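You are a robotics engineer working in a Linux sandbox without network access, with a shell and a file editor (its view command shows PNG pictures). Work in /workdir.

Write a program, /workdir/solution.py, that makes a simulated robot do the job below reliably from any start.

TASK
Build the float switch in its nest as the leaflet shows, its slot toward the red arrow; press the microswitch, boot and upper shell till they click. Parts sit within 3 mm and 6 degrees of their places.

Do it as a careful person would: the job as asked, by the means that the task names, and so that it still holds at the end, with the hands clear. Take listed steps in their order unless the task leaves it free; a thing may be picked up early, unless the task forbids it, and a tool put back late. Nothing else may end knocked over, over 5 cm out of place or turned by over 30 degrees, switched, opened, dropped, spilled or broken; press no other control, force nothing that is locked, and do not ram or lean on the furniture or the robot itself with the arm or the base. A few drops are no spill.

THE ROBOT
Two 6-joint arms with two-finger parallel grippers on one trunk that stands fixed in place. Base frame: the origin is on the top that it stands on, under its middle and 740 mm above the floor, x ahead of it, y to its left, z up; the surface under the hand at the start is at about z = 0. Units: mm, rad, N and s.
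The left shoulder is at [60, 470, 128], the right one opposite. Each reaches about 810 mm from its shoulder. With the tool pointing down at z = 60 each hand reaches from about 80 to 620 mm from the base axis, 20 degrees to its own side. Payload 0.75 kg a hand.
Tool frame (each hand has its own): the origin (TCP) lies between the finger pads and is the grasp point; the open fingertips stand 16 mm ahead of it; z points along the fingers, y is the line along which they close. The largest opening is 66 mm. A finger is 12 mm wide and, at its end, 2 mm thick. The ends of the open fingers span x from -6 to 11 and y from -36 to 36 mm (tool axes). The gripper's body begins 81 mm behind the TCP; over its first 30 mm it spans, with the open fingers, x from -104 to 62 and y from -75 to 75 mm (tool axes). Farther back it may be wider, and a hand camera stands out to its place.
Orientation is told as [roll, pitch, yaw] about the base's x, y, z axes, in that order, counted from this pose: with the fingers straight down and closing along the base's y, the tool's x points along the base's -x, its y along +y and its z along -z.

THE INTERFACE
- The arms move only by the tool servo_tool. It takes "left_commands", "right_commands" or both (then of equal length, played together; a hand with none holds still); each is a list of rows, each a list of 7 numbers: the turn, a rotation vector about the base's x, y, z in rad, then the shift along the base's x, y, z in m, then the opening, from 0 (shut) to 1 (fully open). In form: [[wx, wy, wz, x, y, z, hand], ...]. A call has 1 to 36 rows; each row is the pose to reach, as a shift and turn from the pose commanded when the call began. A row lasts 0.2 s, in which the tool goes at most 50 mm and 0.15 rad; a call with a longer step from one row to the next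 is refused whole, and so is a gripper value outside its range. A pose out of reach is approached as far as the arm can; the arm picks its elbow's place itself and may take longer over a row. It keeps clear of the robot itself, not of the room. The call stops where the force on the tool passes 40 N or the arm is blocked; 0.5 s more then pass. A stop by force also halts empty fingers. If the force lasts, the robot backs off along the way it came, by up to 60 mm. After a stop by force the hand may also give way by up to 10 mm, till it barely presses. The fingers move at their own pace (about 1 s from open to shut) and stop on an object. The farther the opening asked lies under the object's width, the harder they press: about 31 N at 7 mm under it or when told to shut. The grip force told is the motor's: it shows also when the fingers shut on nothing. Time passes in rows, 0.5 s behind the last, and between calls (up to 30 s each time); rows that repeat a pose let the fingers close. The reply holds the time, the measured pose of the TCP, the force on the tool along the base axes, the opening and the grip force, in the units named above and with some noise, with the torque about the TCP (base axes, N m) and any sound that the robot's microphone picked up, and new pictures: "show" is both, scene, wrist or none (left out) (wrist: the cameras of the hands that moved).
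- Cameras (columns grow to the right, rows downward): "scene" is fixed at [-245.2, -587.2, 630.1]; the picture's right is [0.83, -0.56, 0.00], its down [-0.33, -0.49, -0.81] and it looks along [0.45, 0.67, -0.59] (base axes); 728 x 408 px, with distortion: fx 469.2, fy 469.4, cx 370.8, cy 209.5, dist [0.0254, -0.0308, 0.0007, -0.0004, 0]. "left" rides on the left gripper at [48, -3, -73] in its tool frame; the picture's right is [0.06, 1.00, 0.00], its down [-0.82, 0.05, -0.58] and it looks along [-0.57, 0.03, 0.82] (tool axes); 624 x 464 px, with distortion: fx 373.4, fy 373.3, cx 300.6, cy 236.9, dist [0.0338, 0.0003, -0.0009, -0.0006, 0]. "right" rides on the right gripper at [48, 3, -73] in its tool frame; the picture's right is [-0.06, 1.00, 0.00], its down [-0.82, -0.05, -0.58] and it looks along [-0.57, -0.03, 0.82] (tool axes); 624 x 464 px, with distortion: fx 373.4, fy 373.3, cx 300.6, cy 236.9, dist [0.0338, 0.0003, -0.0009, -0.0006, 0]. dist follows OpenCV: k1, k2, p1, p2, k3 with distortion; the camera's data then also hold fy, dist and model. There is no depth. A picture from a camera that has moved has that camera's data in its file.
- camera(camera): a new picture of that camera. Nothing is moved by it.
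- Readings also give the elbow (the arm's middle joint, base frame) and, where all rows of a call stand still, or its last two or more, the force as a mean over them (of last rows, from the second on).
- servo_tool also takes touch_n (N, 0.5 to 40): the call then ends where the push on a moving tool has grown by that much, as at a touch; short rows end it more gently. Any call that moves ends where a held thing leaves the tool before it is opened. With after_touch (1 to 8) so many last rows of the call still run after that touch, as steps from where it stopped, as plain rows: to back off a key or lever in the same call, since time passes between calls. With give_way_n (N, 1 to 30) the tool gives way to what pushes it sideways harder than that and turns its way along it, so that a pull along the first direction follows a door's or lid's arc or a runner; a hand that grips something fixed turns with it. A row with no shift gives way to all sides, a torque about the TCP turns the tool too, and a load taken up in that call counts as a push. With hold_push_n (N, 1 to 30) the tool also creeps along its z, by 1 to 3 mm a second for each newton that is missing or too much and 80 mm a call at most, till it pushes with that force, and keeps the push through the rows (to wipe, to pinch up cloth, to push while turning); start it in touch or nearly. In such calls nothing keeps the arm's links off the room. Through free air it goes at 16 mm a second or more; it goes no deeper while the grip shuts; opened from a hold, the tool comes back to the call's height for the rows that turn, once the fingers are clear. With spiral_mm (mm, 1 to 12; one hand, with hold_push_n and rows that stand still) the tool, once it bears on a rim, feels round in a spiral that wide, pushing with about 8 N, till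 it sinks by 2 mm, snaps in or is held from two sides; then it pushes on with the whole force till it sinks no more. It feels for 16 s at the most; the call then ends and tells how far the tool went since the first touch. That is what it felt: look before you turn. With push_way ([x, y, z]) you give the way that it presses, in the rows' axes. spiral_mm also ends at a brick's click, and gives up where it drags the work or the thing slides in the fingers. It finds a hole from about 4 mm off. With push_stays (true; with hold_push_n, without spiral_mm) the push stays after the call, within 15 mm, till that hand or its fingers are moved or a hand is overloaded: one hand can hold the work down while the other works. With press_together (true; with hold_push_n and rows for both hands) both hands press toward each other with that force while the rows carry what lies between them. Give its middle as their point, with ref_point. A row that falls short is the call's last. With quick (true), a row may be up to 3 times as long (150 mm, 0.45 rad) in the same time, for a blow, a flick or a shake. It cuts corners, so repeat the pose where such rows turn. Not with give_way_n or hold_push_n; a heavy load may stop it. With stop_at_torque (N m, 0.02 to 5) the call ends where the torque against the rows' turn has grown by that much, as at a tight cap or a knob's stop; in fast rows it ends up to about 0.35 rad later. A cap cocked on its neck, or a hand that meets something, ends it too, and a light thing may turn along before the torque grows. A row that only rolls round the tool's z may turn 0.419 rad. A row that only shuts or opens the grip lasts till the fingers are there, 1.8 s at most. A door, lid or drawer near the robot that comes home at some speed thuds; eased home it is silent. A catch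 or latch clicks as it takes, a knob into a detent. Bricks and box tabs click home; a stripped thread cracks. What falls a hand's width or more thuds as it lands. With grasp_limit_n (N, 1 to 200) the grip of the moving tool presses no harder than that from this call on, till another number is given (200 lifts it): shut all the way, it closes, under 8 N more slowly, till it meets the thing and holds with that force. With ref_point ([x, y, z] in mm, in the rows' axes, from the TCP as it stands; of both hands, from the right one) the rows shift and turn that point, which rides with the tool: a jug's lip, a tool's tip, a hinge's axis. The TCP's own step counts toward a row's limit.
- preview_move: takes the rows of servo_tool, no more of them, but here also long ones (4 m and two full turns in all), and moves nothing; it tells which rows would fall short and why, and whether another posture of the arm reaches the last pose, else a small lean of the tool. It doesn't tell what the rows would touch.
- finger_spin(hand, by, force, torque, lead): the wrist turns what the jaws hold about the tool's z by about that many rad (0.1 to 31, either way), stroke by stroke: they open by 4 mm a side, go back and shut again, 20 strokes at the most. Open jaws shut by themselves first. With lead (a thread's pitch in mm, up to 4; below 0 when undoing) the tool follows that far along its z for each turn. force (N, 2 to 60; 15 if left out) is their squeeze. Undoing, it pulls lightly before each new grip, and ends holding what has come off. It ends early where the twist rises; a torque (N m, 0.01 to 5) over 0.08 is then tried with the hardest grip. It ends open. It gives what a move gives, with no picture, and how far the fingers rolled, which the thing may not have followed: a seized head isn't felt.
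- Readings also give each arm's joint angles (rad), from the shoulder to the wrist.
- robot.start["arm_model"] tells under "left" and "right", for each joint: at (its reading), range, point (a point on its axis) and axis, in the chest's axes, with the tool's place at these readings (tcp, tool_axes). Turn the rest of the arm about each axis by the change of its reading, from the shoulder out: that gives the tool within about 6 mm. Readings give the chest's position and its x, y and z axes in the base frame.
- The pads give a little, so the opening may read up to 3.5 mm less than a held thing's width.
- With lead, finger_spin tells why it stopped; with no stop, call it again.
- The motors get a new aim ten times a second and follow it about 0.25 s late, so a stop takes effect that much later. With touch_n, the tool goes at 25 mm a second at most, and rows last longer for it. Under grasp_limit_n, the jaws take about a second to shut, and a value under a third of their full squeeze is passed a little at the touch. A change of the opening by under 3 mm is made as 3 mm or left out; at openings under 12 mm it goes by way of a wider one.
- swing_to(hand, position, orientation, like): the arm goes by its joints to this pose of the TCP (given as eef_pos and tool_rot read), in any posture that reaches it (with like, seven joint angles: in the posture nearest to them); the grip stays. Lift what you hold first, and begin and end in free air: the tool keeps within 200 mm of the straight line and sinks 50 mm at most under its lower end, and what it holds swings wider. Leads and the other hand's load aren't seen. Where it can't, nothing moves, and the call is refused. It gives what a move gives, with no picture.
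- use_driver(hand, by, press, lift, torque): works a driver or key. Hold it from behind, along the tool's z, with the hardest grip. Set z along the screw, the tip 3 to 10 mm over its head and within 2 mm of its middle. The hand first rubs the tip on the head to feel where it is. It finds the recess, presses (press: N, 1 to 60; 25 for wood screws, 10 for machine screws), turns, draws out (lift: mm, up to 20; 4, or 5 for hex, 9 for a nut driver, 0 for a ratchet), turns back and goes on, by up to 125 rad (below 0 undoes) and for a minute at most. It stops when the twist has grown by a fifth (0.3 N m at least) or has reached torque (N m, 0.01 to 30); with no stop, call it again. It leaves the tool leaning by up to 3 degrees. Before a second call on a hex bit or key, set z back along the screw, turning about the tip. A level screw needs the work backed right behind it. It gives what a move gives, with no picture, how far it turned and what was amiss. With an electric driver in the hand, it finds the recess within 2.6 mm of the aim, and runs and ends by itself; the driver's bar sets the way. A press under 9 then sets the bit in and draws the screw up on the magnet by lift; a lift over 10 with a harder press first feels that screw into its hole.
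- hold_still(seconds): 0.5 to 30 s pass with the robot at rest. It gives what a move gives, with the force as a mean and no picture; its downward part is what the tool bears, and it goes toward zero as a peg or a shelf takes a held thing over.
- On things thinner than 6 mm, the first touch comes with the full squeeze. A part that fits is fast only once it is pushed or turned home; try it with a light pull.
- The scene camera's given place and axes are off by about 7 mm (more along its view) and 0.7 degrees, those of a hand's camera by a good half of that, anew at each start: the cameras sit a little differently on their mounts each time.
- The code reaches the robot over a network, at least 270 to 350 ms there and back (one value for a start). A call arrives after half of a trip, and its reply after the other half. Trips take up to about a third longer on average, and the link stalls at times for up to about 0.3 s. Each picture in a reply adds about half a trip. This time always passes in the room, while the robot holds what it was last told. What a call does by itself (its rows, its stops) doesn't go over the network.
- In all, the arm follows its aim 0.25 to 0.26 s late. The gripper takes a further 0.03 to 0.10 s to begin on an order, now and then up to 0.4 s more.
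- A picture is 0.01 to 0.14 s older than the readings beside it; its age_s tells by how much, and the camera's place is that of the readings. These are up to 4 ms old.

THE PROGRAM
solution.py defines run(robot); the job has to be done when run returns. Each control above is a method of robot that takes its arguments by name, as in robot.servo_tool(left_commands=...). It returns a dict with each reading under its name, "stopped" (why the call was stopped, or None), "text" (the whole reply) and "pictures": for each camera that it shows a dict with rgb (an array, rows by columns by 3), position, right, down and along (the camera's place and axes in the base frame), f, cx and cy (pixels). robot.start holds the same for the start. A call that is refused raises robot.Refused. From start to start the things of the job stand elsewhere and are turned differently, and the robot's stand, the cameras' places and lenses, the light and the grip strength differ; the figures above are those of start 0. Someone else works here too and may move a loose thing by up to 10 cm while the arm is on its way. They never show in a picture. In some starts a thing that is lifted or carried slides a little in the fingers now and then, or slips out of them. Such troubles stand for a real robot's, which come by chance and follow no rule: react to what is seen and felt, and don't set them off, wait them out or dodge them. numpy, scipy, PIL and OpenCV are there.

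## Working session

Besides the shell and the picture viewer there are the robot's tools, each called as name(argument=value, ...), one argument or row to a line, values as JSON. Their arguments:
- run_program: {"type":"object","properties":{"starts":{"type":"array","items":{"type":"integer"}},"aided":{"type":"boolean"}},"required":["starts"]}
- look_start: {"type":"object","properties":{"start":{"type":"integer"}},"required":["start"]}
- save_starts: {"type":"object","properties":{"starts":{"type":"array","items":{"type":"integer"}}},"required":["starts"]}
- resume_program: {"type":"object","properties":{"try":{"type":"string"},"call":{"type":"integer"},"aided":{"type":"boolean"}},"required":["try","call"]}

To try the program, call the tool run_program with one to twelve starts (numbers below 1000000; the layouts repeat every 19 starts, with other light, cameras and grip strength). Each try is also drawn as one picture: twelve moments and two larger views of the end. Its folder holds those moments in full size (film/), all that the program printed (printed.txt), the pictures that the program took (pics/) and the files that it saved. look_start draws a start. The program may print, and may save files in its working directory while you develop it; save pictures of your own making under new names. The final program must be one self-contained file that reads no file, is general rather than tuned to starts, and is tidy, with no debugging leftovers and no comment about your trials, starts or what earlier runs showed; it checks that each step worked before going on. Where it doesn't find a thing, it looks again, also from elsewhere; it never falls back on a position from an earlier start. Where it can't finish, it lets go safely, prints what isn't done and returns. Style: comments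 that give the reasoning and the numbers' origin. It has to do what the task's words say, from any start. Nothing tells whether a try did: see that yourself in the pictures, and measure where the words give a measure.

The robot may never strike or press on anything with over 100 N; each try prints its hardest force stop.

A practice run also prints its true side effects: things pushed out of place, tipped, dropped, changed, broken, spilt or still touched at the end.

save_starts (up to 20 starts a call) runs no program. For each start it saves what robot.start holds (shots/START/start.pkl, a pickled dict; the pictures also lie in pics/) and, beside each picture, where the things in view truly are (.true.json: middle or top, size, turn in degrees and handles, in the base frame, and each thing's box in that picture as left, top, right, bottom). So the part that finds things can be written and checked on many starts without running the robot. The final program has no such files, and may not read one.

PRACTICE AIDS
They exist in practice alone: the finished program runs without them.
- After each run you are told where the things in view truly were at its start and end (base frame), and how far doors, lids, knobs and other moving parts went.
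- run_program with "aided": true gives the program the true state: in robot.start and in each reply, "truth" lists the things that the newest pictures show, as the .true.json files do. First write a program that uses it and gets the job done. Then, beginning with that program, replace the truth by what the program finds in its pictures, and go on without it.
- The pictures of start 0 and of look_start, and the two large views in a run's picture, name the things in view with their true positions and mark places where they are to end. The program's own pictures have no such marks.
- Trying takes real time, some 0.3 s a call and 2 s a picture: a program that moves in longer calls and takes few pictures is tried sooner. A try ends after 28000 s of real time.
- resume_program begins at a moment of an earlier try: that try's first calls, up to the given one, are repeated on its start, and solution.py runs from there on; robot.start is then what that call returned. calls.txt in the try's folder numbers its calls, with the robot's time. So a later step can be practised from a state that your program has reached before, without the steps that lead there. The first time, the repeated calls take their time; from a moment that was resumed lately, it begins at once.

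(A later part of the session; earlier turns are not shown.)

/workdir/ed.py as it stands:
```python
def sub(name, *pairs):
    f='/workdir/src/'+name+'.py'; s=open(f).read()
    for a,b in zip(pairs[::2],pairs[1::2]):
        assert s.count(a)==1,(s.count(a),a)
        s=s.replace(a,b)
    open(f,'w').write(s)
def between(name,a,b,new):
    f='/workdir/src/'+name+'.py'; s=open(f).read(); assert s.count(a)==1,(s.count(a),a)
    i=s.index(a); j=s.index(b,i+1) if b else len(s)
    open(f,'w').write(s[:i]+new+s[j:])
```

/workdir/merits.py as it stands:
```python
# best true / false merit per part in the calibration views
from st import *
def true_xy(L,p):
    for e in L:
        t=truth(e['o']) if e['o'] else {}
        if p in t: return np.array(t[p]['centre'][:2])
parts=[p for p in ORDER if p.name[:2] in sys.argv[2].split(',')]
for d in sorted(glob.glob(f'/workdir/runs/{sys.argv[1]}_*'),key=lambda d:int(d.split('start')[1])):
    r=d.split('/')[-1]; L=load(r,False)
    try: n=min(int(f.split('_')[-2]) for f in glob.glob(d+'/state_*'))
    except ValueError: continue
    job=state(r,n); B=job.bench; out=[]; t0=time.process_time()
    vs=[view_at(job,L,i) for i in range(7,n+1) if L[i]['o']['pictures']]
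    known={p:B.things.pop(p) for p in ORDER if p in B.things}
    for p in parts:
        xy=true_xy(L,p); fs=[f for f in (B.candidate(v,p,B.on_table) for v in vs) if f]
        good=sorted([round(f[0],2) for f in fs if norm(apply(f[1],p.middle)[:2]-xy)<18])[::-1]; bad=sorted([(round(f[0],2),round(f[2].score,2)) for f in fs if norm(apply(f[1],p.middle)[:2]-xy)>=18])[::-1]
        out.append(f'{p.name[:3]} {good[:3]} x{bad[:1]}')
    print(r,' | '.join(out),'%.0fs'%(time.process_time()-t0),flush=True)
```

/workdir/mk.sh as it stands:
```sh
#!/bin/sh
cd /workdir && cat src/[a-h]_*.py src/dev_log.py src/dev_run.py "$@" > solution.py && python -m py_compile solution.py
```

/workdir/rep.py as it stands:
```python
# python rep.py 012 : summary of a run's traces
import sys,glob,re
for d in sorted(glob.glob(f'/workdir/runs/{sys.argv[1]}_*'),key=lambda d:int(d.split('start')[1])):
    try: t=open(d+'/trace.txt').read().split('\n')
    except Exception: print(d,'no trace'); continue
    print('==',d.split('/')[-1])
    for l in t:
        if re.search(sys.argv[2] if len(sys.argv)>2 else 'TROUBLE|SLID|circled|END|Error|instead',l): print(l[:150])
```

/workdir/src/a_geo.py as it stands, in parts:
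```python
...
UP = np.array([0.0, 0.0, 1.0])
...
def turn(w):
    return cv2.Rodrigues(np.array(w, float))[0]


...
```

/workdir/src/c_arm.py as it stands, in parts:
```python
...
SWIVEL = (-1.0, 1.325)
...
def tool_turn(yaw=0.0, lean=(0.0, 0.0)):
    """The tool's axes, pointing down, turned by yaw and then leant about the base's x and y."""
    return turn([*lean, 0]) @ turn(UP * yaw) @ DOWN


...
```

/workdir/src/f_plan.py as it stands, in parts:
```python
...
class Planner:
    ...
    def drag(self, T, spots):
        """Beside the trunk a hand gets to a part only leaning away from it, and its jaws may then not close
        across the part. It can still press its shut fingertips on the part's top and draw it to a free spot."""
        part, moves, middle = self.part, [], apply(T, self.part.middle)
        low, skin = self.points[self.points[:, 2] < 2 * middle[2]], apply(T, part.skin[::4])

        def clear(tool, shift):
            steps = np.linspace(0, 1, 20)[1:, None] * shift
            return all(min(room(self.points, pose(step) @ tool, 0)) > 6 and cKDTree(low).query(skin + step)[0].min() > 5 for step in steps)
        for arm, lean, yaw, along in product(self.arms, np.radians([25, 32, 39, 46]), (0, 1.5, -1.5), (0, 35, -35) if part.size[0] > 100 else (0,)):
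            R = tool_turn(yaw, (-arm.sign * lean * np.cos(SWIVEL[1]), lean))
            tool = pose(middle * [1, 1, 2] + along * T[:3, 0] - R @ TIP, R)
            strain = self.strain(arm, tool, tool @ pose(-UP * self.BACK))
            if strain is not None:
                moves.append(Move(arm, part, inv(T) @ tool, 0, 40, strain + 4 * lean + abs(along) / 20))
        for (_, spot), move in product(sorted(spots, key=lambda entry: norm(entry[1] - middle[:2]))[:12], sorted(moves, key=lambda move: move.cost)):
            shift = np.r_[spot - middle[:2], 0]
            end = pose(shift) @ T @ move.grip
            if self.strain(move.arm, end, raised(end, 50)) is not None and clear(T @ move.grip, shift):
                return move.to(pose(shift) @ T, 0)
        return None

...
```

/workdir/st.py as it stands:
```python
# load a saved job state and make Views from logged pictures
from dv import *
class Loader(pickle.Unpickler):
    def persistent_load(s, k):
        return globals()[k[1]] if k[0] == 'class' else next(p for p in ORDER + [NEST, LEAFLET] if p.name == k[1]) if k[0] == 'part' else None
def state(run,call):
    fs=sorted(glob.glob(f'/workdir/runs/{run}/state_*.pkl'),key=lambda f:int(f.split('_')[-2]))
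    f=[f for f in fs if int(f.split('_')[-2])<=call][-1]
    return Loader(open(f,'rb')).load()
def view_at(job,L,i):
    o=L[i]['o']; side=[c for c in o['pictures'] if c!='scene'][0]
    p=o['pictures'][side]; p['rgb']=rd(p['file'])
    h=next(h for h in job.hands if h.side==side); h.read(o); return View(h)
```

```bash
cd /workdir && cat runs/016_start30/trace.txt | cut -c1-160 | head -70; python ev.py 016
```

```text
   0 RESUMED /workdir/runs/014_start30/state_185_579.1.pkl
   0 MOVE upper shell right [ 150. -300.   -0.] tilt 47 cost 3.2 at [   8.5 -135.9   -0. ]
   2     locate upper shell 0.99 0.71 [ 0.4  0.1 -0.2 -0.4  1.   0.8]
   2    off [  0.6   0.1  -0.3 -36.3  11.3 -32.1]
   5    on top [ 0.9  0.3 -0.7  1.7  3.1  1.4] [ 1.3 -9.  11.5]
   8    dragged [ 0.7  0.5 -0.9  2.9  3.6 -2.8] [ 5.3  4.  -6.6]
  10     locate upper shell 0.01 0.97 [ 0.  -0.  -0.6  4.1 -0.5  1.7]
  10     instead None
  11     locate upper shell 0.0 1.0 [-0.   0.   4.8  6.2 -1.6  1.4]
  11     instead None
  12     locate upper shell 0.0 0.8 [0.  0.  0.  2.  2.  1.2]
  12     instead None
  12     in place cage 0.85 0.96 [ 0.2  0.   0.3  0.  -0.6  0.3]
  29   found upper shell 0.64 0.98 [  11.5 -135.5    0. ] [0. 0. 1.] [] []
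  29 MOVE upper shell right [ 150. -300.   -0.] tilt 47 cost 3.2 at [  10.3 -136.5   -0. ]
  30     locate upper shell 0.98 0.7 [ 0.1  0.1  0.2 -0.5 -0.5  0.2]
  30    off [ -0.2   0.2   0.4 -36.7   9.3 -34. ]
  33    on top [ 0.5  0.4 -0.4  1.8  2.8  0.4] [ 2.2 -2.6  7.5]
  35    dragged [ 0.3  0.7 -0.4  2.3  4.4 -0.4] [ 1.5  3.7 -2.3]
  37     locate upper shell 0.05 0.97 [ 0.  -0.  -5.1  5.1  1.1  1. ]
  37     instead (0.54, 0.99, array([  0. ,  -0. , -23.3,  41.3, -65.8,  -0. ]))
  38     sight nest 0.95 0.26 [-0.3  0.   0.  -0.   0.4 -0. ]
  38     sight lower shell 0.76 0.48 [ 0.1  0.1 -0.  -0.   0.1  0.1]
  38     ball in cage 0.07 0.91 -0.6 -1.0
  38 MOVE upper shell right into nest tilt 0 cost 1.7 at [ 147.9 -315.9   -0. ]
  39     locate upper shell 0.99 0.79 [-0.3 -0.1 -0.   0.2 -0.5 -0.1]
  39    off [  0.1   0.3   0.1  -1.3  -2.1 -50.4]
  40     locate upper shell 0.97 0.83 [-0.1  0.1  0.  -0.5 -0.1  0.1]
  40    off [ -0.   -0.   -0.2  -0.5  -0.  -22.7]
  41     locate upper shell 0.95 0.82 [-0.  -0.1  0.  -0.2 -0.  -0.1]
  41    off [-0.1 -0.1  0.1 -0.2  1.1 -7.1]
  42    grip [ 0.1  0.   0.1  0.1  1.2 -0.7]
  43    closed 57.2 58.0 33.0
  44     load 0.89 0.76 [ 0.1 -0.2 -0.1  0.1 -0.   0.1] [ 0.1 -0.1 -0.1  0.1 -0.   0.1] 
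  45     load 0.93 0.76 [ 0.  -0.1 -0.1  0.2 -0.   0.1] [-0.  -0.1 -0.1  0.2  0.   0.1] 
  45     sight nest 1.0 0.06 [ 0.   0.  -0.  -0.1  0.1 -0.2]
  45     sight lower shell 0.0 0.0 [ 0.  0.  0. -0.  0. -0.]
  45     sight lower shell 0.0 0.0 [ 0.  0.  0. -0.  0. -0.]
  45    hover 32 [-0.1  0.2 -0.1 -0.3  0.5 31.7]
  46     load 0.93 0.76 [-0.  -0.1 -0.1  0.2  0.   0. ] [-0.  -0.1 -0.   0.2  0.   0. ] 
  46     sight nest 0.95 0.09 [ 0.1 -0.1  0.1 -0.1  0.1 -0.5]
  46     sight lower shell 0.0 0.0 [ 0.  0.  0.  0.  0. -0.]
  46     sight lower shell 0.0 0.0 [ 0.  0.  0.  0.  0. -0.]
  46    hover 13 [-0.1 -0.   0.1 -0.  -0.6 12. ]
  47     load 0.93 0.76 [-0.  -0.1 -0.1  0.2  0.  -0. ] [-0.  -0.1 -0.   0.2  0.   0. ] 
  47     sight nest 0.93 0.09 [ 0.  -0.1 -0.  -0.3  0.2 -0.1]
  47     sight lower shell 0.0 0.0 [0. 0. 0. 0. 0. 0.]
  47     sight lower shell 0.0 0.0 [0. 0. 0. 0. 0. 0.]
  47    hover 8 [-0.2 -0.   0.  -0.2 -0.5  7.2]
  48    down [ 0.3 -0.1  0.1 -0.1 -0.3  1.3] [ 0.4 -0.7  2.2] 
  49    press 4 [ 0.3 -0.1  0.1 -0.1 -0.3  1. ] [-1.4 -3.2 10.3] 
  50    press 10 [ 0.  -0.   0.2 -0.  -0.3  0.8] [-3.6 -8.3 14.7] 
  51    press 16 [ 0.   0.1  0.2 -0.1 -0.2  0.7] [-0.6 -3.1 23.5] 
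  52    press 22 [ 0.   0.1  0.1 -0.3  0.1 -0.6] [-0.6  0.2 31.3] snap
  53    relaxed [ 0.   0.1  0.1 -0.1 -0.  -0.2] [-1.2 -1.6  3.8] snap
  55     sight nest 0.94 0.23 [-0.  -0.  -0.   0.3 -0.3  0. ]
  55     sight lower shell 0.0 0.0 [0. 0. 0. 0. 0. 0.]
  55     sight lower shell 0.0 0.0 [0. 0. 0. 0. 0. 0.]
  56 END cpu 5 clock 772.2 pics 32
== 016_start30
37 t721 [find upper shell] moved upper shell [  13. -136.   16.] -> [ 152. -314.   16.] tilt 0
```

```bash
cd /workdir && python - <<'E'
from ed import *
sub('f_plan','''        for arm, lean, yaw, along in product(self.arms, np.radians([25, 32, 39, 46]), (0, 1.5, -1.5), (0, 35, -35) if part.size[0] > 100 else (0,)):
            R = tool_turn(yaw, (-arm.sign * lean * np.cos(SWIVEL[1]), lean))
''','''        for arm, lean, along in product(self.arms, np.radians([25, 32, 39, 46, 52]), (0, 30, -30) if part.size[0] > 100 else (0,)):
            # It leans square to the first joint's limit, and about the jaws' line, so that the pads touch.
            R = turn(UP * arm.sign * (np.pi / 2 - SWIVEL[1])) @ tool_turn(0, (0, lean))
''')
E
./mk.sh
```

```text
(no output)
```

resume_program(
  try="014_start30",
  call=185,
  aided=true,
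)

```text
start 30: the program ran to its end; ended at 675 s after 31 calls; force stops 0; side effects: none; picture: runs/017_start30/film.png
truly, at the start (base frame, mm): lower float shell middle [340.0, -69.0, 8.0], turned 88.0 degrees; ballast weight middle [198.0, 7.0, 12.0], turned 65.0 degrees; ball cage middle [271.0, 161.0, 11.0], turned -5.0 degrees; steel ball middle [255.0, -90.0, 18.0], turned -41.0 degrees; microswitch middle [145.0, -157.0, 6.0], turned 176.0 degrees; cable boot middle [230.0, -302.0, 11.0], turned -107.0 degrees; upper float shell middle [10.0, -135.0, 16.0], turned -96.0 degrees; float switch leaflet middle [534.0, -91.0, 133.0], turned -100.0 degrees
truly, at the end (base frame, mm): lower float shell middle [239.0, -131.0, 16.0], turned -90.0 degrees; cable boot middle [239.0, -181.0, 23.0], turned -90.0 degrees; upper float shell middle [239.0, -131.0, 33.0], turned -90.0 degrees; float switch leaflet middle [534.0, -91.0, 133.0], turned -100.0 degrees
The float switch is built.
  31 END cpu 3 clock 675.1 pics 16
```

resume_program(
  try="014_start11",
  call=191,
  aided=true,
)

```text
start 11: the program ran to its end; ended at 713 s after 28 calls; force stops 0; side effects: none; picture: runs/018_start11/film.png
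truly, at the start (base frame, mm): lower float shell middle [340.0, -69.0, 8.0], turned 88.0 degrees; ballast weight middle [198.0, 7.0, 12.0], turned 65.0 degrees; ball cage middle [271.0, 161.0, 11.0], turned -5.0 degrees; steel ball middle [255.0, -90.0, 18.0], turned -41.0 degrees; microswitch middle [145.0, -157.0, 6.0], turned 176.0 degrees; cable boot middle [230.0, -302.0, 11.0], turned -107.0 degrees; upper float shell middle [10.0, -135.0, 16.0], turned -96.0 degrees; float switch leaflet middle [534.0, -91.0, 133.0], turned -100.0 degrees
truly, at the end (base frame, mm): lower float shell middle [240.0, -130.0, 16.0], turned -90.0 degrees; cable boot middle [240.0, -180.0, 23.0], turned -90.0 degrees; upper float shell middle [240.0, -130.0, 33.0], turned -90.0 degrees; float switch leaflet middle [534.0, -91.0, 133.0], turned -100.0 degrees
The float switch is built.
  28 END cpu 3 clock 713.2 pics 13
```

```bash
cd /workdir && for r in 017 018; do python rep.py $r 'MOVE|top|dragged|instead|TROUBLE|END|found|ball in'; python ev.py $r; done
```

```text
== 017_start30
   0 MOVE upper shell right [ 150. -300.   -0.] tilt 39 cost 6.4 at [   8.5 -135.9   -0. ]
   4    on top [ 1.1  0.4 -0.5  1.7  3.5  3. ] [ 2.1 -8.8 15.6]
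   7    dragged [ 1.5  0.3 -0.5  3.   5.2  2.9] [-0.8  2.5  1.7]
   9     instead (0.59, 0.99, array([ -0. ,   0. ,  -3.5,  37.4, -38.6,  -0. ]))
  10     ball in cage 0.069 0.92 -0.6 -1.0
  10 MOVE upper shell right into nest tilt 0 cost 1.2 at [ 144.1 -288.9   -0. ]
  31 END cpu 3 clock 675.1 pics 16
== 017_start30
9 t618 [find upper shell] moved upper shell [  10. -135.   16.] -> [ 148. -286.   16.] tilt 0
== 018_start11
   0 MOVE upper shell right [ 150. -300.   -0.] tilt 39 cost 6.5 at [   7.9 -135.8   -0. ]
   4    on top [ 0.9  0.4 -0.8  1.6  3.3  3.5] [ 6.5 -4.8 16. ]
   7    dragged [ 1.1  0.4 -1.   1.5  6.   3. ] [0.7 2.2 1.4]
   9     instead (0.62, 0.95, array([  0. ,  -0. ,   6.5,  35.2, -38.6,  -0. ]))
  10     ball in cage 0.058 0.86 -0.3 -1.0
  10 MOVE upper shell right into nest tilt 0 cost 1.2 at [ 141.5 -288.8   -0. ]
  28 END cpu 3 clock 713.2 pics 13
== 018_start11
9 t661 [find upper shell] moved upper shell [  10. -135.   16.] -> [ 146. -286.   16.] tilt 0
```

```bash
cd /workdir && cp solution.py tmp/solution_019.py
```

```text
(no output)
```

run_program(
  starts=[20,22,23,24,25,26,27,29,31,32,33,34],
  aided=true,
)

```text
start 20: the program ran to its end; ended at 614 s after 184 calls; force stops 0; side effects: none; picture: runs/019_start20/film.png
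truly, at the start (base frame, mm): lower float shell middle [175.0, 84.0, 8.0], turned 126.0 degrees; ballast weight middle [378.0, -30.0, 12.0], turned -66.0 degrees; ball cage middle [406.0, -93.0, 11.0], turned -73.0 degrees; steel ball middle [271.0, 194.0, 10.0], turned -48.0 degrees; microswitch middle [331.0, -82.0, 6.0], turned -173.0 degrees; cable boot middle [385.0, -174.0, 11.0], turned -142.0 degrees; upper float shell middle [187.0, -126.0, 16.0], turned 168.0 degrees; float switch leaflet middle [551.0, 114.0, 133.0], turned -87.0 degrees
truly, at the end (base frame, mm): lower float shell middle [290.0, 20.0, 16.0], turned -90.0 degrees; ballast weight middle [290.0, 60.0, 24.0], turned -90.0 degrees; ball cage middle [290.0, 27.0, 23.0], turned -90.0 degrees; steel ball middle [290.0, 26.0, 25.0], turned -138.0 degrees; microswitch middle [290.0, -2.0, 22.0], turned -90.0 degrees; cable boot middle [290.0, -30.0, 23.0], turned -89.0 degrees; upper float shell middle [290.0, 20.0, 33.0], turned -90.0 degrees; float switch leaflet middle [551.0, 114.0, 133.0], turned -87.0 degrees
The float switch is built.
 184 END cpu 150 clock 613.6 pics 116

start 22: the program ran to its end; ended at 699 s after 213 calls; force stops 0; side effects: none; picture: runs/019_start22/film.png
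truly, at the start (base frame, mm): lower float shell middle [186.0, 217.0, 8.0], turned -5.0 degrees; ballast weight middle [343.0, 218.0, 12.0], turned 102.0 degrees; ball cage middle [292.0, -98.0, 11.0], turned -76.0 degrees; steel ball middle [390.0, 95.0, 10.0], turned 155.0 degrees; microswitch middle [201.0, -254.0, 6.0], turned -25.0 degrees; cable boot middle [161.0, 110.0, 11.0], turned -155.0 degrees; upper float shell middle [129.0, -140.0, 16.0], turned 23.0 degrees; float switch leaflet middle [555.0, 128.0, 133.0], turned -91.0 degrees
truly, at the end (base frame, mm): lower float shell middle [290.0, 69.0, 16.0], turned -90.0 degrees; ballast weight middle [290.0, 108.0, 24.0], turned 90.0 degrees; ball cage middle [290.0, 76.0, 23.0], turned 90.0 degrees; steel ball middle [289.0, 75.0, 25.0], turned -116.0 degrees; microswitch middle [290.0, 47.0, 22.0], turned -90.0 degrees; cable boot middle [290.0, 19.0, 23.0], turned -90.0 degrees; upper float shell middle [290.0, 69.0, 33.0], turned -90.0 degrees; float switch leaflet middle [555.0, 128.0, 133.0], turned -91.0 degrees
The float switch is built.
 213 END cpu 133 clock 698.4 pics 126

start 23: the program ran to its end; ended at 787 s after 233 calls; force stops 0; side effects: none; picture: runs/019_start23/film.png
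truly, at the start (base frame, mm): lower float shell middle [123.0, 303.0, 8.0], turned 132.0 degrees; ballast weight middle [159.0, 69.0, 12.0], turned -96.0 degrees; ball cage middle [101.0, 14.0, 11.0], turned -25.0 degrees; microswitch middle [297.0, 172.0, 6.0], turned -12.0 degrees; cable boot middle [305.0, -72.0, 11.0], turned 11.0 degrees; upper float shell middle [136.0, -179.0, 16.0], turned -126.0 degrees; float switch leaflet middle [463.0, 142.0, 133.0], turned -94.0 degrees
truly, at the end (base frame, mm): lower float shell middle [240.0, 70.0, 16.0], turned -90.0 degrees; ballast weight middle [240.0, 109.0, 24.0], turned -90.0 degrees; ball cage middle [240.0, 77.0, 23.0], turned -90.0 degrees; steel ball middle [239.0, 77.0, 25.0], turned 180.0 degrees; microswitch middle [240.0, 48.0, 22.0], turned -90.0 degrees; cable boot middle [240.0, 20.0, 23.0], turned -90.0 degrees; upper float shell middle [240.0, 70.0, 33.0], turned -90.0 degrees; float switch leaflet middle [463.0, 142.0, 133.0], turned -94.0 degrees
Trying again: the cage is not to be seen where it was.
The float switch is built.
 233 END cpu 144 clock 787.0 pics 135

start 24: the program ran to its end; ended at 602 s after 182 calls; force stops 0; side effects: none; picture: runs/019_start24/film.png
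truly, at the start (base frame, mm): lower float shell middle [295.0, 279.0, 8.0], turned -170.0 degrees; ballast weight middle [374.0, 136.0, 12.0], turned -28.0 degrees; ball cage middle [214.0, 91.0, 11.0], turned -31.0 degrees; steel ball middle [386.0, 7.0, 10.0], turned -131.0 degrees; microswitch middle [338.0, -135.0, 6.0], turned 36.0 degrees; cable boot middle [159.0, -56.0, 11.0], turned -161.0 degrees; upper float shell middle [310.0, -263.0, 16.0], turned -174.0 degrees; float switch leaflet middle [588.0, -107.0, 133.0], turned -78.0 degrees
truly, at the end (base frame, mm): lower float shell middle [290.0, -29.0, 16.0], turned -90.0 degrees; ballast weight middle [290.0, 9.0, 24.0], turned -90.0 degrees; ball cage middle [290.0, -22.0, 23.0], turned -90.0 degrees; steel ball middle [290.0, -24.0, 25.0], turned -41.0 degrees; microswitch middle [290.0, -52.0, 22.0], turned -90.0 degrees; cable boot middle [290.0, -79.0, 23.0], turned -90.0 degrees; upper float shell middle [290.0, -29.0, 33.0], turned -90.0 degrees
The float switch is built.
 182 END cpu 138 clock 601.8 pics 112

start 25: the program ran to its end; ended at 686 s after 203 calls; force stops 0; side effects: none; picture: runs/019_start25/film.png
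truly, at the start (base frame, mm): lower float shell middle [348.0, 206.0, 8.0], turned -123.0 degrees; ballast weight middle [305.0, 331.0, 12.0], turned -49.0 degrees; ball cage middle [363.0, 34.0, 11.0], turned -113.0 degrees; steel ball middle [64.0, 123.0, 10.0], turned 35.0 degrees; microswitch middle [101.0, -39.0, 6.0], turned -109.0 degrees; cable boot middle [384.0, -25.0, 11.0], turned -14.0 degrees; upper float shell middle [265.0, -179.0, 16.0], turned -170.0 degrees; float switch leaflet middle [535.0, 4.0, 133.0], turned -87.0 degrees
truly, at the end (base frame, mm): lower float shell middle [241.0, 71.0, 16.0], turned -90.0 degrees; ballast weight middle [240.0, 109.0, 24.0], turned -90.0 degrees; ball cage middle [241.0, 77.0, 23.0], turned 90.0 degrees; steel ball middle [240.0, 77.0, 25.0], turned -56.0 degrees; microswitch middle [241.0, 48.0, 22.0], turned -90.0 degrees; cable boot middle [241.0, 21.0, 23.0], turned -90.0 degrees; upper float shell middle [241.0, 71.0, 33.0], turned -90.0 degrees
Trying again: the left arm stopped short: stopped in row 10 (left hand): the held thing left the tool; the commanded pose is now the measured one.
The float switch is built.
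 203 END cpu 154 clock 685.5 pics 118

start 26: the program ran to its end; ended at 615 s after 197 calls; force stops 0; side effects: none; picture: runs/019_start26/film.png
truly, at the start (base frame, mm): lower float shell middle [290.0, 196.0, 8.0], turned -32.0 degrees; ballast weight middle [133.0, 75.0, 12.0], turned 165.0 degrees; ball cage middle [398.0, -122.0, 11.0], turned 40.0 degrees; steel ball middle [172.0, 18.0, 10.0], turned 2.0 degrees; microswitch middle [309.0, -178.0, 6.0], turned 96.0 degrees; cable boot middle [341.0, -285.0, 11.0], turned -140.0 degrees; upper float shell middle [120.0, -162.0, 16.0], turned 43.0 degrees; float switch leaflet middle [572.0, -145.0, 133.0], turned -85.0 degrees
truly, at the end (base frame, mm): lower float shell middle [290.0, -79.0, 16.0], turned -90.0 degrees; ballast weight middle [289.0, -41.0, 24.0], turned -90.0 degrees; ball cage middle [290.0, -73.0, 23.0], turned 91.0 degrees; microswitch middle [290.0, -102.0, 22.0], turned -90.0 degrees; cable boot middle [290.0, -129.0, 23.0], turned -90.0 degrees; upper float shell middle [290.0, -79.0, 33.0], turned -90.0 degrees; float switch leaflet middle [572.0, -145.0, 133.0], turned -85.0 degrees
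The float switch is built.
 197 END cpu 113 clock 615.0 pics 122

start 27: the program ran to its end; ended at 832 s after 248 calls; force stops 0; side effects: none; picture: runs/019_start27/film.png
truly, at the start (base frame, mm): lower float shell middle [42.0, 141.0, 8.0], turned 5.0 degrees; ballast weight middle [294.0, 206.0, 12.0], turned -115.0 degrees; ball cage middle [186.0, 86.0, 11.0], turned 4.0 degrees; steel ball middle [84.0, 14.0, 10.0], turned 72.0 degrees; microswitch middle [310.0, 66.0, 6.0], turned -160.0 degrees; cable boot middle [270.0, -236.0, 11.0], turned -159.0 degrees; upper float shell middle [120.0, -204.0, 16.0], turned 109.0 degrees; float switch leaflet middle [486.0, 42.0, 133.0], turned -78.0 degrees
truly, at the end (base frame, mm): lower float shell middle [190.0, -30.0, 16.0], turned -90.0 degrees; microswitch middle [190.0, -52.0, 22.0], turned -90.0 degrees; cable boot middle [190.0, -80.0, 23.0], turned -90.0 degrees; upper float shell middle [190.0, -30.0, 33.0], turned -90.0 degrees; float switch leaflet middle [486.0, 42.0, 133.0], turned -78.0 degrees
Trying again: the cage is not to be seen where it was.
The float switch is built.
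 248 END cpu 165 clock 831.6 pics 146

start 29: the program ran to its end; ended at 614 s after 186 calls; force stops 0; side effects: none; picture: runs/019_start29/film.png
truly, at the start (base frame, mm): lower float shell middle [207.0, 284.0, 8.0], turned -179.0 degrees; ballast weight middle [267.0, 185.0, 12.0], turned -66.0 degrees; ball cage middle [346.0, 153.0, 11.0], turned 79.0 degrees; steel ball middle [388.0, 37.0, 10.0], turned 15.0 degrees; microswitch middle [287.0, -148.0, 6.0], turned 18.0 degrees; cable boot middle [250.0, -235.0, 11.0], turned 112.0 degrees; upper float shell middle [360.0, -155.0, 16.0], turned -84.0 degrees; float switch leaflet middle [532.0, -81.0, 133.0], turned -93.0 degrees
truly, at the end (base frame, mm): lower float shell middle [290.0, 21.0, 16.0], turned -90.0 degrees; ballast weight middle [290.0, 59.0, 24.0], turned -90.0 degrees; ball cage middle [290.0, 27.0, 23.0], turned 90.0 degrees; steel ball middle [290.0, 27.0, 25.0], turned 106.0 degrees; microswitch middle [290.0, -2.0, 22.0], turned -90.0 degrees; cable boot middle [290.0, -29.0, 23.0], turned -90.0 degrees; upper float shell middle [290.0, 21.0, 33.0], turned -90.0 degrees; float switch leaflet middle [532.0, -81.0, 133.0], turned -93.0 degrees
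The float switch is built.
 186 END cpu 154 clock 613.4 pics 114

start 31: the program ran to its end; ended at 660 s after 205 calls; force stops 0; side effects: none; picture: runs/019_start31/film.png
truly, at the start (base frame, mm): lower float shell middle [282.0, 369.0, 8.0], turned -102.0 degrees; ballast weight middle [367.0, 237.0, 12.0], turned 157.0 degrees; ball cage middle [384.0, -17.0, 11.0], turned -72.0 degrees; steel ball middle [400.0, 305.0, 10.0], turned 92.0 degrees; microswitch middle [214.0, 31.0, 6.0], turned -135.0 degrees; cable boot middle [189.0, -27.0, 11.0], turned -143.0 degrees; upper float shell middle [195.0, -125.0, 16.0], turned -69.0 degrees; float switch leaflet middle [585.0, 138.0, 133.0], turned -96.0 degrees
truly, at the end (base frame, mm): lower float shell middle [290.0, 70.0, 16.0], turned -90.0 degrees; ballast weight middle [290.0, 108.0, 24.0], turned 90.0 degrees; ball cage middle [289.0, 76.0, 23.0], turned 90.0 degrees; steel ball middle [290.0, 76.0, 25.0], turned 2.0 degrees; microswitch middle [290.0, 47.0, 22.0], turned -90.0 degrees; cable boot middle [290.0, 20.0, 23.0], turned -90.0 degrees; upper float shell middle [290.0, 70.0, 33.0], turned -90.0 degrees; float switch leaflet middle [585.0, 138.0, 133.0], turned -96.0 degrees
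The float switch is built.
 205 END cpu 137 clock 659.5 pics 123

start 32: the program ran to its end; ended at 682 s after 212 calls; force stops 0; side effects: none; picture: runs/019_start32/film.png
truly, at the start (base frame, mm): lower float shell middle [248.0, 84.0, 8.0], turned -90.0 degrees; ballast weight middle [314.0, 61.0, 12.0], turned 101.0 degrees; ball cage middle [87.0, 54.0, 11.0], turned 55.0 degrees; steel ball middle [253.0, 102.0, 14.0], turned 179.0 degrees; microswitch middle [211.0, -194.0, 6.0], turned -108.0 degrees; cable boot middle [266.0, -245.0, 11.0], turned 17.0 degrees; upper float shell middle [115.0, -125.0, 16.0], turned 31.0 degrees; float switch leaflet middle [509.0, -82.0, 133.0], turned -72.0 degrees
truly, at the end (base frame, mm): lower float shell middle [290.0, -80.0, 16.0], turned -90.0 degrees; ball cage middle [290.0, -74.0, 23.0], turned 90.0 degrees; cable boot middle [290.0, -130.0, 23.0], turned -90.0 degrees; upper float shell middle [290.0, -80.0, 33.0], turned -90.0 degrees; float switch leaflet middle [509.0, -82.0, 133.0], turned -72.0 degrees
The float switch is built.
 212 END cpu 130 clock 682.0 pics 124

start 33: the program ran to its end; ended at 1154 s after 305 calls; force stops 0; side effects: none; picture: runs/019_start33/film.png
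truly, at the start (base frame, mm): lower float shell middle [264.0, 173.0, 8.0], turned 109.0 degrees; ballast weight middle [388.0, 3.0, 12.0], turned -12.0 degrees; ball cage middle [400.0, -200.0, 11.0], turned 49.0 degrees; steel ball middle [310.0, -255.0, 10.0], turned 37.0 degrees; microswitch middle [227.0, -383.0, 6.0], turned 54.0 degrees; cable boot middle [385.0, -369.0, 11.0], turned -137.0 degrees; upper float shell middle [96.0, -124.0, 16.0], turned 23.0 degrees; float switch leaflet middle [574.0, -166.0, 133.0], turned -95.0 degrees
truly, at the end (base frame, mm): lower float shell middle [290.0, -80.0, 16.0], turned -90.0 degrees; ballast weight middle [290.0, -40.0, 24.0], turned 90.0 degrees; ball cage middle [290.0, -73.0, 23.0], turned -90.0 degrees; steel ball middle [290.0, -74.0, 25.0], turned 127.0 degrees; cable boot middle [291.0, -130.0, 23.0], turned -90.0 degrees; upper float shell middle [290.0, -80.0, 33.0], turned -89.0 degrees; float switch leaflet middle [574.0, -166.0, 133.0], turned -95.0 degrees
Trying again: the left arm stopped short: stopped in row 13 (left hand): the held thing left the tool; the commanded pose is now the measured one.
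Trying again: the weight is not to be seen where it was.
Trying again: the weight is not to be seen where it was.
Trying again: the weight is not to be seen where it was.
Trying again: the weight is not to be seen where it was.
Trying again: the weight is not to be seen where it was.
Trying again: the weight is not to be seen where it was.
Trying again: the weight is not to be seen where it was.
Trying again: the right arm stopped short: stopped in row 10 (right hand): the held thing left the tool; the commanded pose is now the measured one.
The float switch is built.
 305 END cpu 238 clock 1153.7 pics 180

start 34: the program ran to its end; ended at 664 s after 204 calls; force stops 0; side effects: none; picture: runs/019_start34/film.png
truly, at the start (base frame, mm): lower float shell middle [182.0, 200.0, 8.0], turned 89.0 degrees; ballast weight middle [324.0, 132.0, 12.0], turned -50.0 degrees; ball cage middle [169.0, 82.0, 11.0], turned -36.0 degrees; steel ball middle [291.0, 56.0, 18.0], turned 118.0 degrees; microswitch middle [408.0, 92.0, 6.0], turned 127.0 degrees; cable boot middle [212.0, -176.0, 11.0], turned -89.0 degrees; upper float shell middle [323.0, -158.0, 16.0], turned -114.0 degrees; float switch leaflet middle [572.0, 74.0, 133.0], turned -89.0 degrees
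truly, at the end (base frame, mm): lower float shell middle [291.0, 20.0, 16.0], turned -90.0 degrees; ballast weight middle [290.0, 59.0, 24.0], turned -90.0 degrees; ball cage middle [291.0, 26.0, 23.0], turned -90.0 degrees; steel ball middle [291.0, 26.0, 25.0], turned -152.0 degrees; microswitch middle [291.0, -3.0, 22.0], turned -90.0 degrees; cable boot middle [291.0, -30.0, 23.0], turned -90.0 degrees; upper float shell middle [291.0, 20.0, 33.0], turned -90.0 degrees
The float switch is built.
 204 END cpu 151 clock 663.7 pics 121
```

```bash
cd /workdir; python ev.py 019 | cut -c1-150; python rep.py 019 'circled|roll|ball in cage|NOT SEEN|SLID' | cut -c1-120; grep -n "" runs/019_start33/trace.txt | awk -F: '{print $2":"$3}' | awk '$1>=62 && $1<=135' | cut -c1-150 | grep -v "sight" | head -120
```

```text
== 019_start20

== 019_start22

== 019_start23
81 t294 [pick cage] moved cage [101.  14.  11.] -> [105.  84.  11.] tilt 0
== 019_start24

== 019_start25
60 t230 [pick weight] STOP stopped in row 10 (left hand): the held thing left the tool; the comma
60 t230 [pick weight] moved weight [305. 331.  12.] -> [301. 329.  12.] tilt 0
== 019_start26

== 019_start27
119 t427 [pick cage] moved cage [325. -29.  11.] -> [ 331. -122.   11.] tilt 0
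== 019_start29

== 019_start31

== 019_start32

== 019_start33
68 t262 [in weight] STOP stopped in row 13 (left hand): the held thing left the tool; the comma
284 t1094 [in upper shell] STOP stopped in row 10 (right hand): the held thing left the tool; the comm
== 019_start34

== 019_start20
  97     ball in cage 0.062 0.86 1.0 3.0
 162     ball in cage 0.059 0.84 1.4 3.0
== 019_start22
 113     ball in cage 0.055 0.86 0.2 2.0
 151    circled [ 0.2 -0.1  0.1  0.9  1.4  5.3] [0.4 2.6 1.9] 
 191     ball in cage 0.058 0.86 0.3 1.0
== 019_start23
  43     load 0.66 0.75 [ 0.6 -0.3 -0.  -0.1 -0.2  5.2] [ 0.5 -0.3 -0.  -0.1 -0.2  5.2] SLID
  44     load 0.68 0.77 [ 0.8 -0.2 -0.  -0.1 -0.2  5.2] [ 0.6 -0.2 -0.  -0.  -0.2  5.2] SLID
  45     load 0.66 0.77 [ 0.9 -0.2 -0.  -0.1 -0.2  5.2] [ 0.6 -0.2 -0.  -0.  -0.2  5.1] SLID
  46     load 0.67 0.77 [ 0.9 -0.2 -0.  -0.1 -0.2  5.2] [ 0.6 -0.2 -0.  -0.  -0.2  5.2] SLID
  47     load 0.68 0.77 [ 0.9 -0.2 -0.  -0.1 -0.2  5.2] [ 0.6 -0.2 -0.  -0.1 -0.2  5.2] SLID
 118     load NOT SEEN 0.31 0.57
 119     load NOT SEEN 0.33 0.57
 135     ball in cage 0.059 0.88 -0.4 1.0
 214     ball in cage 0.063 0.82 0.5 2.0
== 019_start24
 100     ball in cage 0.053 0.85 1.0 3.0
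 136    circled [-0.1  0.1 -0.2 -0.7  0.8  1.3] [-3.1 -4.5 -2.4] 
 154    circled [-0.1  0.1  0.3  0.8  0.8  2.2] [-0.8 -4.  -2.9] 
 163     ball in cage 0.055 0.81 1.5 3.0
== 019_start25
  45     load 0.65 0.79 [ 0.1 -0.3  0.5  0.  -0.   6.2] [ 0.1 -0.3  0.4  0.1 -0.   6.2] SLID
  46     load 0.65 0.8 [ 0.1 -0.4  0.5  0.  -0.   6.3] [ 0.1 -0.4  0.4  0.  -0.   6.3] SLID
  47     load 0.66 0.8 [ 0.1 -0.3  0.5  0.1 -0.   6.2] [ 0.  -0.3  0.4  0.1 -0.   6.2] SLID
  48     load 0.65 0.8 [ 0.1 -0.3  0.5  0.1 -0.   6.2] [ 0.  -0.3  0.4  0.1 -0.   6.2] SLID
  49     load 0.64 0.8 [ 0.1 -0.3  0.5  0.1 -0.   6.2] [ 0.1 -0.3  0.4  0.1  0.   6.1] SLID
 116     load NOT SEEN 0.5 0.54
 120     ball in cage 0.044 0.86 0.7 2.0
 159    circled [ 0.   0.1 -0.1  1.1 -0.1  3.6] [ -3.8 -12.2  -3.2] 
 185     ball in cage 0.046 0.81 0.8 2.0
== 019_start26
 128     ball in cage 0.064 0.94 -0.1 0.0
 177     ball in cage 0.069 0.86 0.1 -1.0
== 019_start27
 145     load NOT SEEN 0.48 0.59
 160     ball in cage 0.066 0.91 0.3 -0.0
 200    circled [-0.1  0.1  0.1  0.5  0.6  1.3] [-2.8 -7.4 -2.5] 
 226     ball in cage 0.069 0.9 0.6 0.0
== 019_start29
  95     ball in cage 0.065 0.89 0.5 2.0
 155    circled [0.2 0.  0.1 0.6 0.7 4.5] [-4.3 -8.7 -1. ] 
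 157    circled [-0.2  0.1  0.1  0.8  0.9  2.4] [-0.1  0.4 -0.4] 
 166     ball in cage 0.063 0.85 0.3 2.0
== 019_start31
 111     ball in cage 0.053 0.86 0.8 2.0
 153    circled [-0.2 -0.  -0.   1.2 -0.3  2.3] [ 5.2 -8.4 -0.2] 
 179     ball in cage 0.054 0.85 1.9 3.0
 182    roll [-0.4 -0.2  0.2  0.6 -0.1  2.6] [-3.3  5.5  0.1]
 183    roll [-0.5 -0.2  0.1  0.7 -0.8  2.6] [ 0.3 -1.   1. ]
 184    roll [-0.1 -0.   0.   0.  -0.7 -0.5] [ 3.4 -6.3  1.5]
 185     ball in cage 0.054 0.85 0.5 2.0
 193     load 0.91 0.93 [-0.   3.2  0.2  1.2 -0.1  2. ] [-0.   3.2  0.1  1.1 -0.1  2.1] SLID
 194     load 0.91 0.91 [-0.1  3.2  0.3  1.2 -0.   2. ] [-0.1  3.2  0.2  1.1 -0.   2.1] SLID
 195     load 0.9 0.93 [-0.1  3.2  0.2  1.2 -0.   2. ] [-0.1  3.2  0.2  1.1 -0.   2.1] SLID
 196     load 0.92 0.92 [-0.1  3.2  0.2  1.2 -0.   2. ] [-0.1  3.2  0.2  1.1 -0.   2.1] SLID
== 019_start32
 116     load NOT SEEN 0.49 0.51
 120     ball in cage 0.055 0.83 -1.1 -2.0
 192     ball in cage 0.06 0.83 -0.9 -2.0
== 019_start33
 173    circled [-0.2  0.  -0.2  0.6 -0.1  1.1] [  8.5 -18.3   0. ] 
 219     ball in cage 0.048 0.78 -0.3 -1.0
 277     ball in cage 0.047 0.81 0.0 -1.0
 287     ball in cage 0.058 0.79 0.4 1.0
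== 019_start34
 110     ball in cage 0.054 0.85 0.5 2.0
 147     load 0.64 0.72 [ 0.2  2.2 -0.1  0.9 -0.1  4.2] [ 0.1  2.2 -0.   0.5 -0.1  4.9] SLID
 149     load 0.55 0.64 [ 0.1  2.8 -0.1  1.7 -0.1  3. ] [ 0.1  2.5 -0.   1.  -0.1  4.4] SLID
 150     load 0.63 0.71 [ 0.1 -3.  -0.1 -0.5 -0.1  3. ] [ 0.  -2.9 -0.  -0.2 -0.1  2.4] SLID
 153    circled [-0.1 -0.1 -0.1  1.   0.1  7.4] [ 4.6 -9.2  3.2] 
 155    circled [-0.3 -0.1 -0.1  1.1  0.2  7.4] [-0.2 -0.5 -0.4] 
 175    circled [-0.2  0.2  0.1  0.4  0.4  2.3] [-4.6 -8.6 -3.2] 
 184     ball in cage 0.056 0.85 0.7 2.0
  62    grip [ 0.3  0.1 -0.1 -0.8  1.9 -0.6]:
  63    grip [-0.1 -0.1 -0.1  0.3  0.1  3.3]:
  64    grip [ 0.  -0.1 -0.1  0.3  0.2  3.2]:
  66    closed 35.2 36.0 33.6:
  67     load 0.76 0.69 [-0.  -0.6  0.  -0.1  0.1  0.3] [ 0.  -0.4  0.  -0.1  0.   0.1] :
  68 TROUBLE the left arm stopped short: stopped in row 13 (left hand)
  72     locate weight 0.23 0.78 [ 0.3 -1.8 13.7 -1.5 -0.9 12.4]:
  72     instead (0.45, 0.61, array([-104.4,  -37.5,  104.4,   54.7,   12. ,    9. ])):
  73     locate weight 0.18 0.78 [-1.6  0.2 10.8 -1.6 -2.9 -4.6]:
  73     instead (0.64, 0.79, array([-104.4,  -37.5,  104.4,   54.6,   12.6,    9. ])):
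  73     locate cage 0.63 0.75 [-0.5 -0.8 -0.  -0.2 -0.  -0.2]:
  73     instead (0.45, 0.63, array([   0. ,   -0. , -179.3,   -0.7,   -0.8,   -0.1])):
  73 MOVE weight left [391.1  48.1   9. ] tilt 12 cost 15.7 at [397.3  -2.2   9. ]:
  75     locate weight 0.67 1.0 [ 0.3  0.1  0.2 -0.1 -0.  -1.6]:
  75     instead (0.55, 0.67, array([  23.9, -178.4,    0. ,  -25. ,   -1.4,   -0. ])):
  75    off [  0.2   0.1   0.2  -1.1 -10.7 -50.7]:
  76     locate weight 0.59 1.0 [ 0.1  0.3 -0.1 -0.1 -0.7 -1.1]:
  76    off [ -0.3   0.1  -0.3  -0.1  -5.  -20.6]:
  77     locate weight 0.57 1.0 [-0.2  0.3 -0.3 -0.2 -0.4 -1.1]:
  77    off [ 0.2  0.1 -0.   0.9 -0.5 -7.3]:
  78    grip [ 0.  -0.   0.2  0.  -1.1 -1.6]:
  79    grip [ 0.3  0.1  0.2 -1.1  0.2 -1.8]:
  80    grip [-0.2 -0.1  0.   0.6 -1.   0.3]:
  81    closed 23.4 24.0 32.9:
  82     load 0.71 0.75 [ 0.  -0.2  0.1  0.1 -0.   1.1] [-0.  -0.2  0.   0.3 -0.1  0.7] :
  83     load 0.73 0.74 [ 0.1 -0.2  0.1  0.1 -0.   1. ] [ 0.  -0.2  0.   0.3 -0.1  0.7] :
  85    down 2 [-0.1 -0.2  0.1  1.3 -0.9 -0.3] [-5.2  6.5 -1.4]:
  88     locate weight 0.71 1.0 [ 0.1  1.1 -0.  -0.5 -0.  -1.4]:
  88 MOVE weight left [390.  60.   0.] tilt 40 cost 10.5 at [393.5  46.4   9. ]:
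  90     locate weight 0.77 1.0 [ 0.3 -0.3  0.  -1.3 -1.2 -1.2]:
  90    off [  0.    0.2  -0.3  -1.3 -31.6 -39. ]:
  91     locate weight 0.72 1.0 [ 0.5 -0.3  0.1  0.3 -0.4 -1.1]:
  91    off [  0.1   0.    0.5   2.  -15.1 -17.1]:
  92     locate weight 0.68 1.0 [ 0.3  0.1 -0.  -0.1 -0.4 -0.9]:
  92    off [ 0.1 -0.   0.1  0.7 -6.1 -5.6]:
  93    grip [ 0.1 -0.2 -0.   1.  -0.5  0.7]:
  94    closed 35.2 36.0 32.7:
  95     load 0.82 0.73 [ 0.1 -0.  -0.1 -0.   0.   0.8] [ 0.1 -0.  -0.   0.1 -0.   0.4] :
  97     load 0.83 0.73 [ 0.1  0.1 -0.1 -0.  -0.   0.9] [ 0.   0.1 -0.   0.1 -0.   0.4] :
  99    down 2 [-0.2 -0.1  0.   1.2 -1.7 -0.8] [-0.6  0.8 -1.9]:
 102     locate weight 0.63 1.0 [-0.3  0.3 -0.2 -0.1  0.2 -1.3]:
 102     instead (0.63, 0.7, array([ -2.7, -11.8,  37. , -93.5, -92.1,   3.9])):
 102 MOVE weight left [300.  60.   0.] tilt 12 cost 12.1 at [297.2 -34.5   3.8]:
 104     locate weight 0.63 0.77 [-3.1  4.5 -7.5 -7.4 -5.5 10.6]:
 104     instead None:
 104    off [ -3.4   4.6  -7.6   6.5  -2.9 -38.6]:
 105     locate weight 0.53 0.88 [ 2.2 -2.9  1.3 -0.8  2.   1.8]:
 105     instead (0.06, 0.27, array([-12.4, 110.8,  15.7,  -7.1, -79.8,  14.8])):
 105 TROUBLE the weight is not to be seen where it was:
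 107     in place weight 0.45 0.0 [ 0.   0.  -1.6 -1.6  0.4 -0.2]:
 107     locate weight 0.59 0.78 [-1.1 -3.7 -0.9 -0.3  0.3 -1.6]:
 107     instead None:
 108     in place weight 0.63 0.0 [ 0.  -0.  -0.1 -1.5  0.2 -0.2]:
 108     locate weight 0.68 1.0 [ 1.2 -5.9 -0.4 -6.   0.2 23.5]:
 108     instead None:
 108     ball 0.82 [-0.1  0.2  0. ]:
 108 MOVE weight right into nest tilt 13 cost 0.0 at [283.7 -39.8  38.1]:
 109     locate weight 0.36 1.0 [ 1.9  3.5 -2.9  1.   5.9  9.1]:
 109     instead (0.11, 0.53, array([26.6, 94.8,  8.5, -7.3, 21.7, -5.9])):
 109 TROUBLE the weight is not to be seen where it was:
 111     in place weight 0.49 0.0 [-0.   0.  -0.3  1.2 -0.   0.5]:
 111     locate weight 0.59 1.0 [-5.4  0.  -0.6  1.3 -2.  -4.2]:
 111     instead (0.06, 0.33, array([-13.9, -76.4,  17.6,  12.3, -89.6,  -9.8])):
 113     in place weight 0.59 0.0 [ 0.   0.  -0.8 -1.7  0.3 -0.3]:
 113     locate weight 0.65 1.0 [ 0.3 -1.5  0.  -0.4  0.1 -0.6]:
 113     instead None:
 113     ball 0.82 [-0.1  0.   0. ]:
 113 MOVE weight left into nest tilt 15 cost 0.9 at [283.7 -39.6  37.7]:
 115     locate weight 0.29 1.0 [ 8.1 -0.4  0.6  3.   2.6  2.6]:
 115     instead (0.12, 0.48, array([ 20.7,  30.2, -15.4, -10.7, -88.7, -32.4])):
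 115 TROUBLE the weight is not to be seen where it was:
 117     in place weight 0.46 0.0 [-0.   0.  -1.4  0.9  0.1  0.5]:
 117     locate weight 0.56 1.0 [ 0.3  1.1  0.9  1.6 -0.2 -4.7]:
 117     instead None:
 119     in place weight 0.65 0.0 [ 0.  -0.  -0.4 -1.5  0.4 -0.3]:
 119     locate weight 0.72 1.0 [-6.6  0.2 -1.4 -0.5 -2.5  0.6]:
 119     ball 0.81 [-0.8  0.8  0. ]:
 119 MOVE weight right into nest tilt 17 cost 2.0 at [283.3 -42.6  38.5]:
 120     locate weight 0.42 1.0 [ 8.5  4.7  0.1  0.  -1.3  5.8]:
 120     instead None:
 120 TROUBLE the weight is not to be seen where it was:
 122     in place weight 0.5 0.0 [-0.1 -0.   0.5  0.6  0.3  0.4]:
 122     locate weight 0.56 1.0 [-2.5  0.4 -0.2  1.9 -1.7 -6.1]:
 122     instead None:
 124     in place weight 0.71 0.0 [ 0.1  0.  -0.2 -1.7  0.2 -0.2]:
 124     locate weight 0.77 1.0 [ 7.8  0.3  1.9  0.5  2.8 -2.1]:
 124     ball 0.82 [ 0.8 -0.8  0. ]:
 124 MOVE weight left into nest tilt 14 cost 2.8 at [284.  -39.8  36.6]:
 126     locate weight 0.5 1.0 [-2.   0.2  3.7  2.3  5.4  1.8]:
 126     instead None:
 126 TROUBLE the weight is not to be seen where it was:
 128     in place weight 0.47 0.0 [-0.  -0.  -0.2  0.2  0.1  0.5]:
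 128     locate weight 0.54 1.0 [ 0.8  0.2  0.6  1.7  1.  -5.7]:
 128     instead None:
 130     in place weight 0.73 0.0 [-0.  -0.  -0.1 -1.8  0.7 -0.3]:
 130     locate weight 0.78 1.0 [-0.8 -0.2  0.5 -0.6  0.6  0.8]:
 130     ball 0.84 [ 0. -0.  0.]:
 130 MOVE weight right into nest tilt 14 cost 4.0 at [283.7 -39.6  37.4]:
 131     locate weight 0.56 1.0 [ 4.4  5.9 -0.3  1.1 -6.2  1.7]:
 131     instead None:
 131 TROUBLE the weight is not to be seen where it was:
 133     in place weight 0.43 0.0 [-0.   0.  -1.3  0.6  0.3  0.4]:
 133     locate weight 0.44 1.0 [-5.5  1.  -1.7  1.1 -2.4 -3.4]:
 133     instead (0.07, 0.34, array([  3. ,  87.5,  25.1, -12.4, -87.3, -16.2])):
 135     in place weight 0.7 0.0 [-0.  -0.  -0.1 -1.8  0.5 -0.3]:
 135     locate weight 0.69 1.0 [-0.5 -0.1 -1.9 -0.3 -0.1 -0. ]:
 135     instead None:
 135     ball 0.81 [-0.  0.  0.]:
 135 MOVE weight left into nest tilt 15 cost 4.8 at [283.6 -39.9  37.4]:
```

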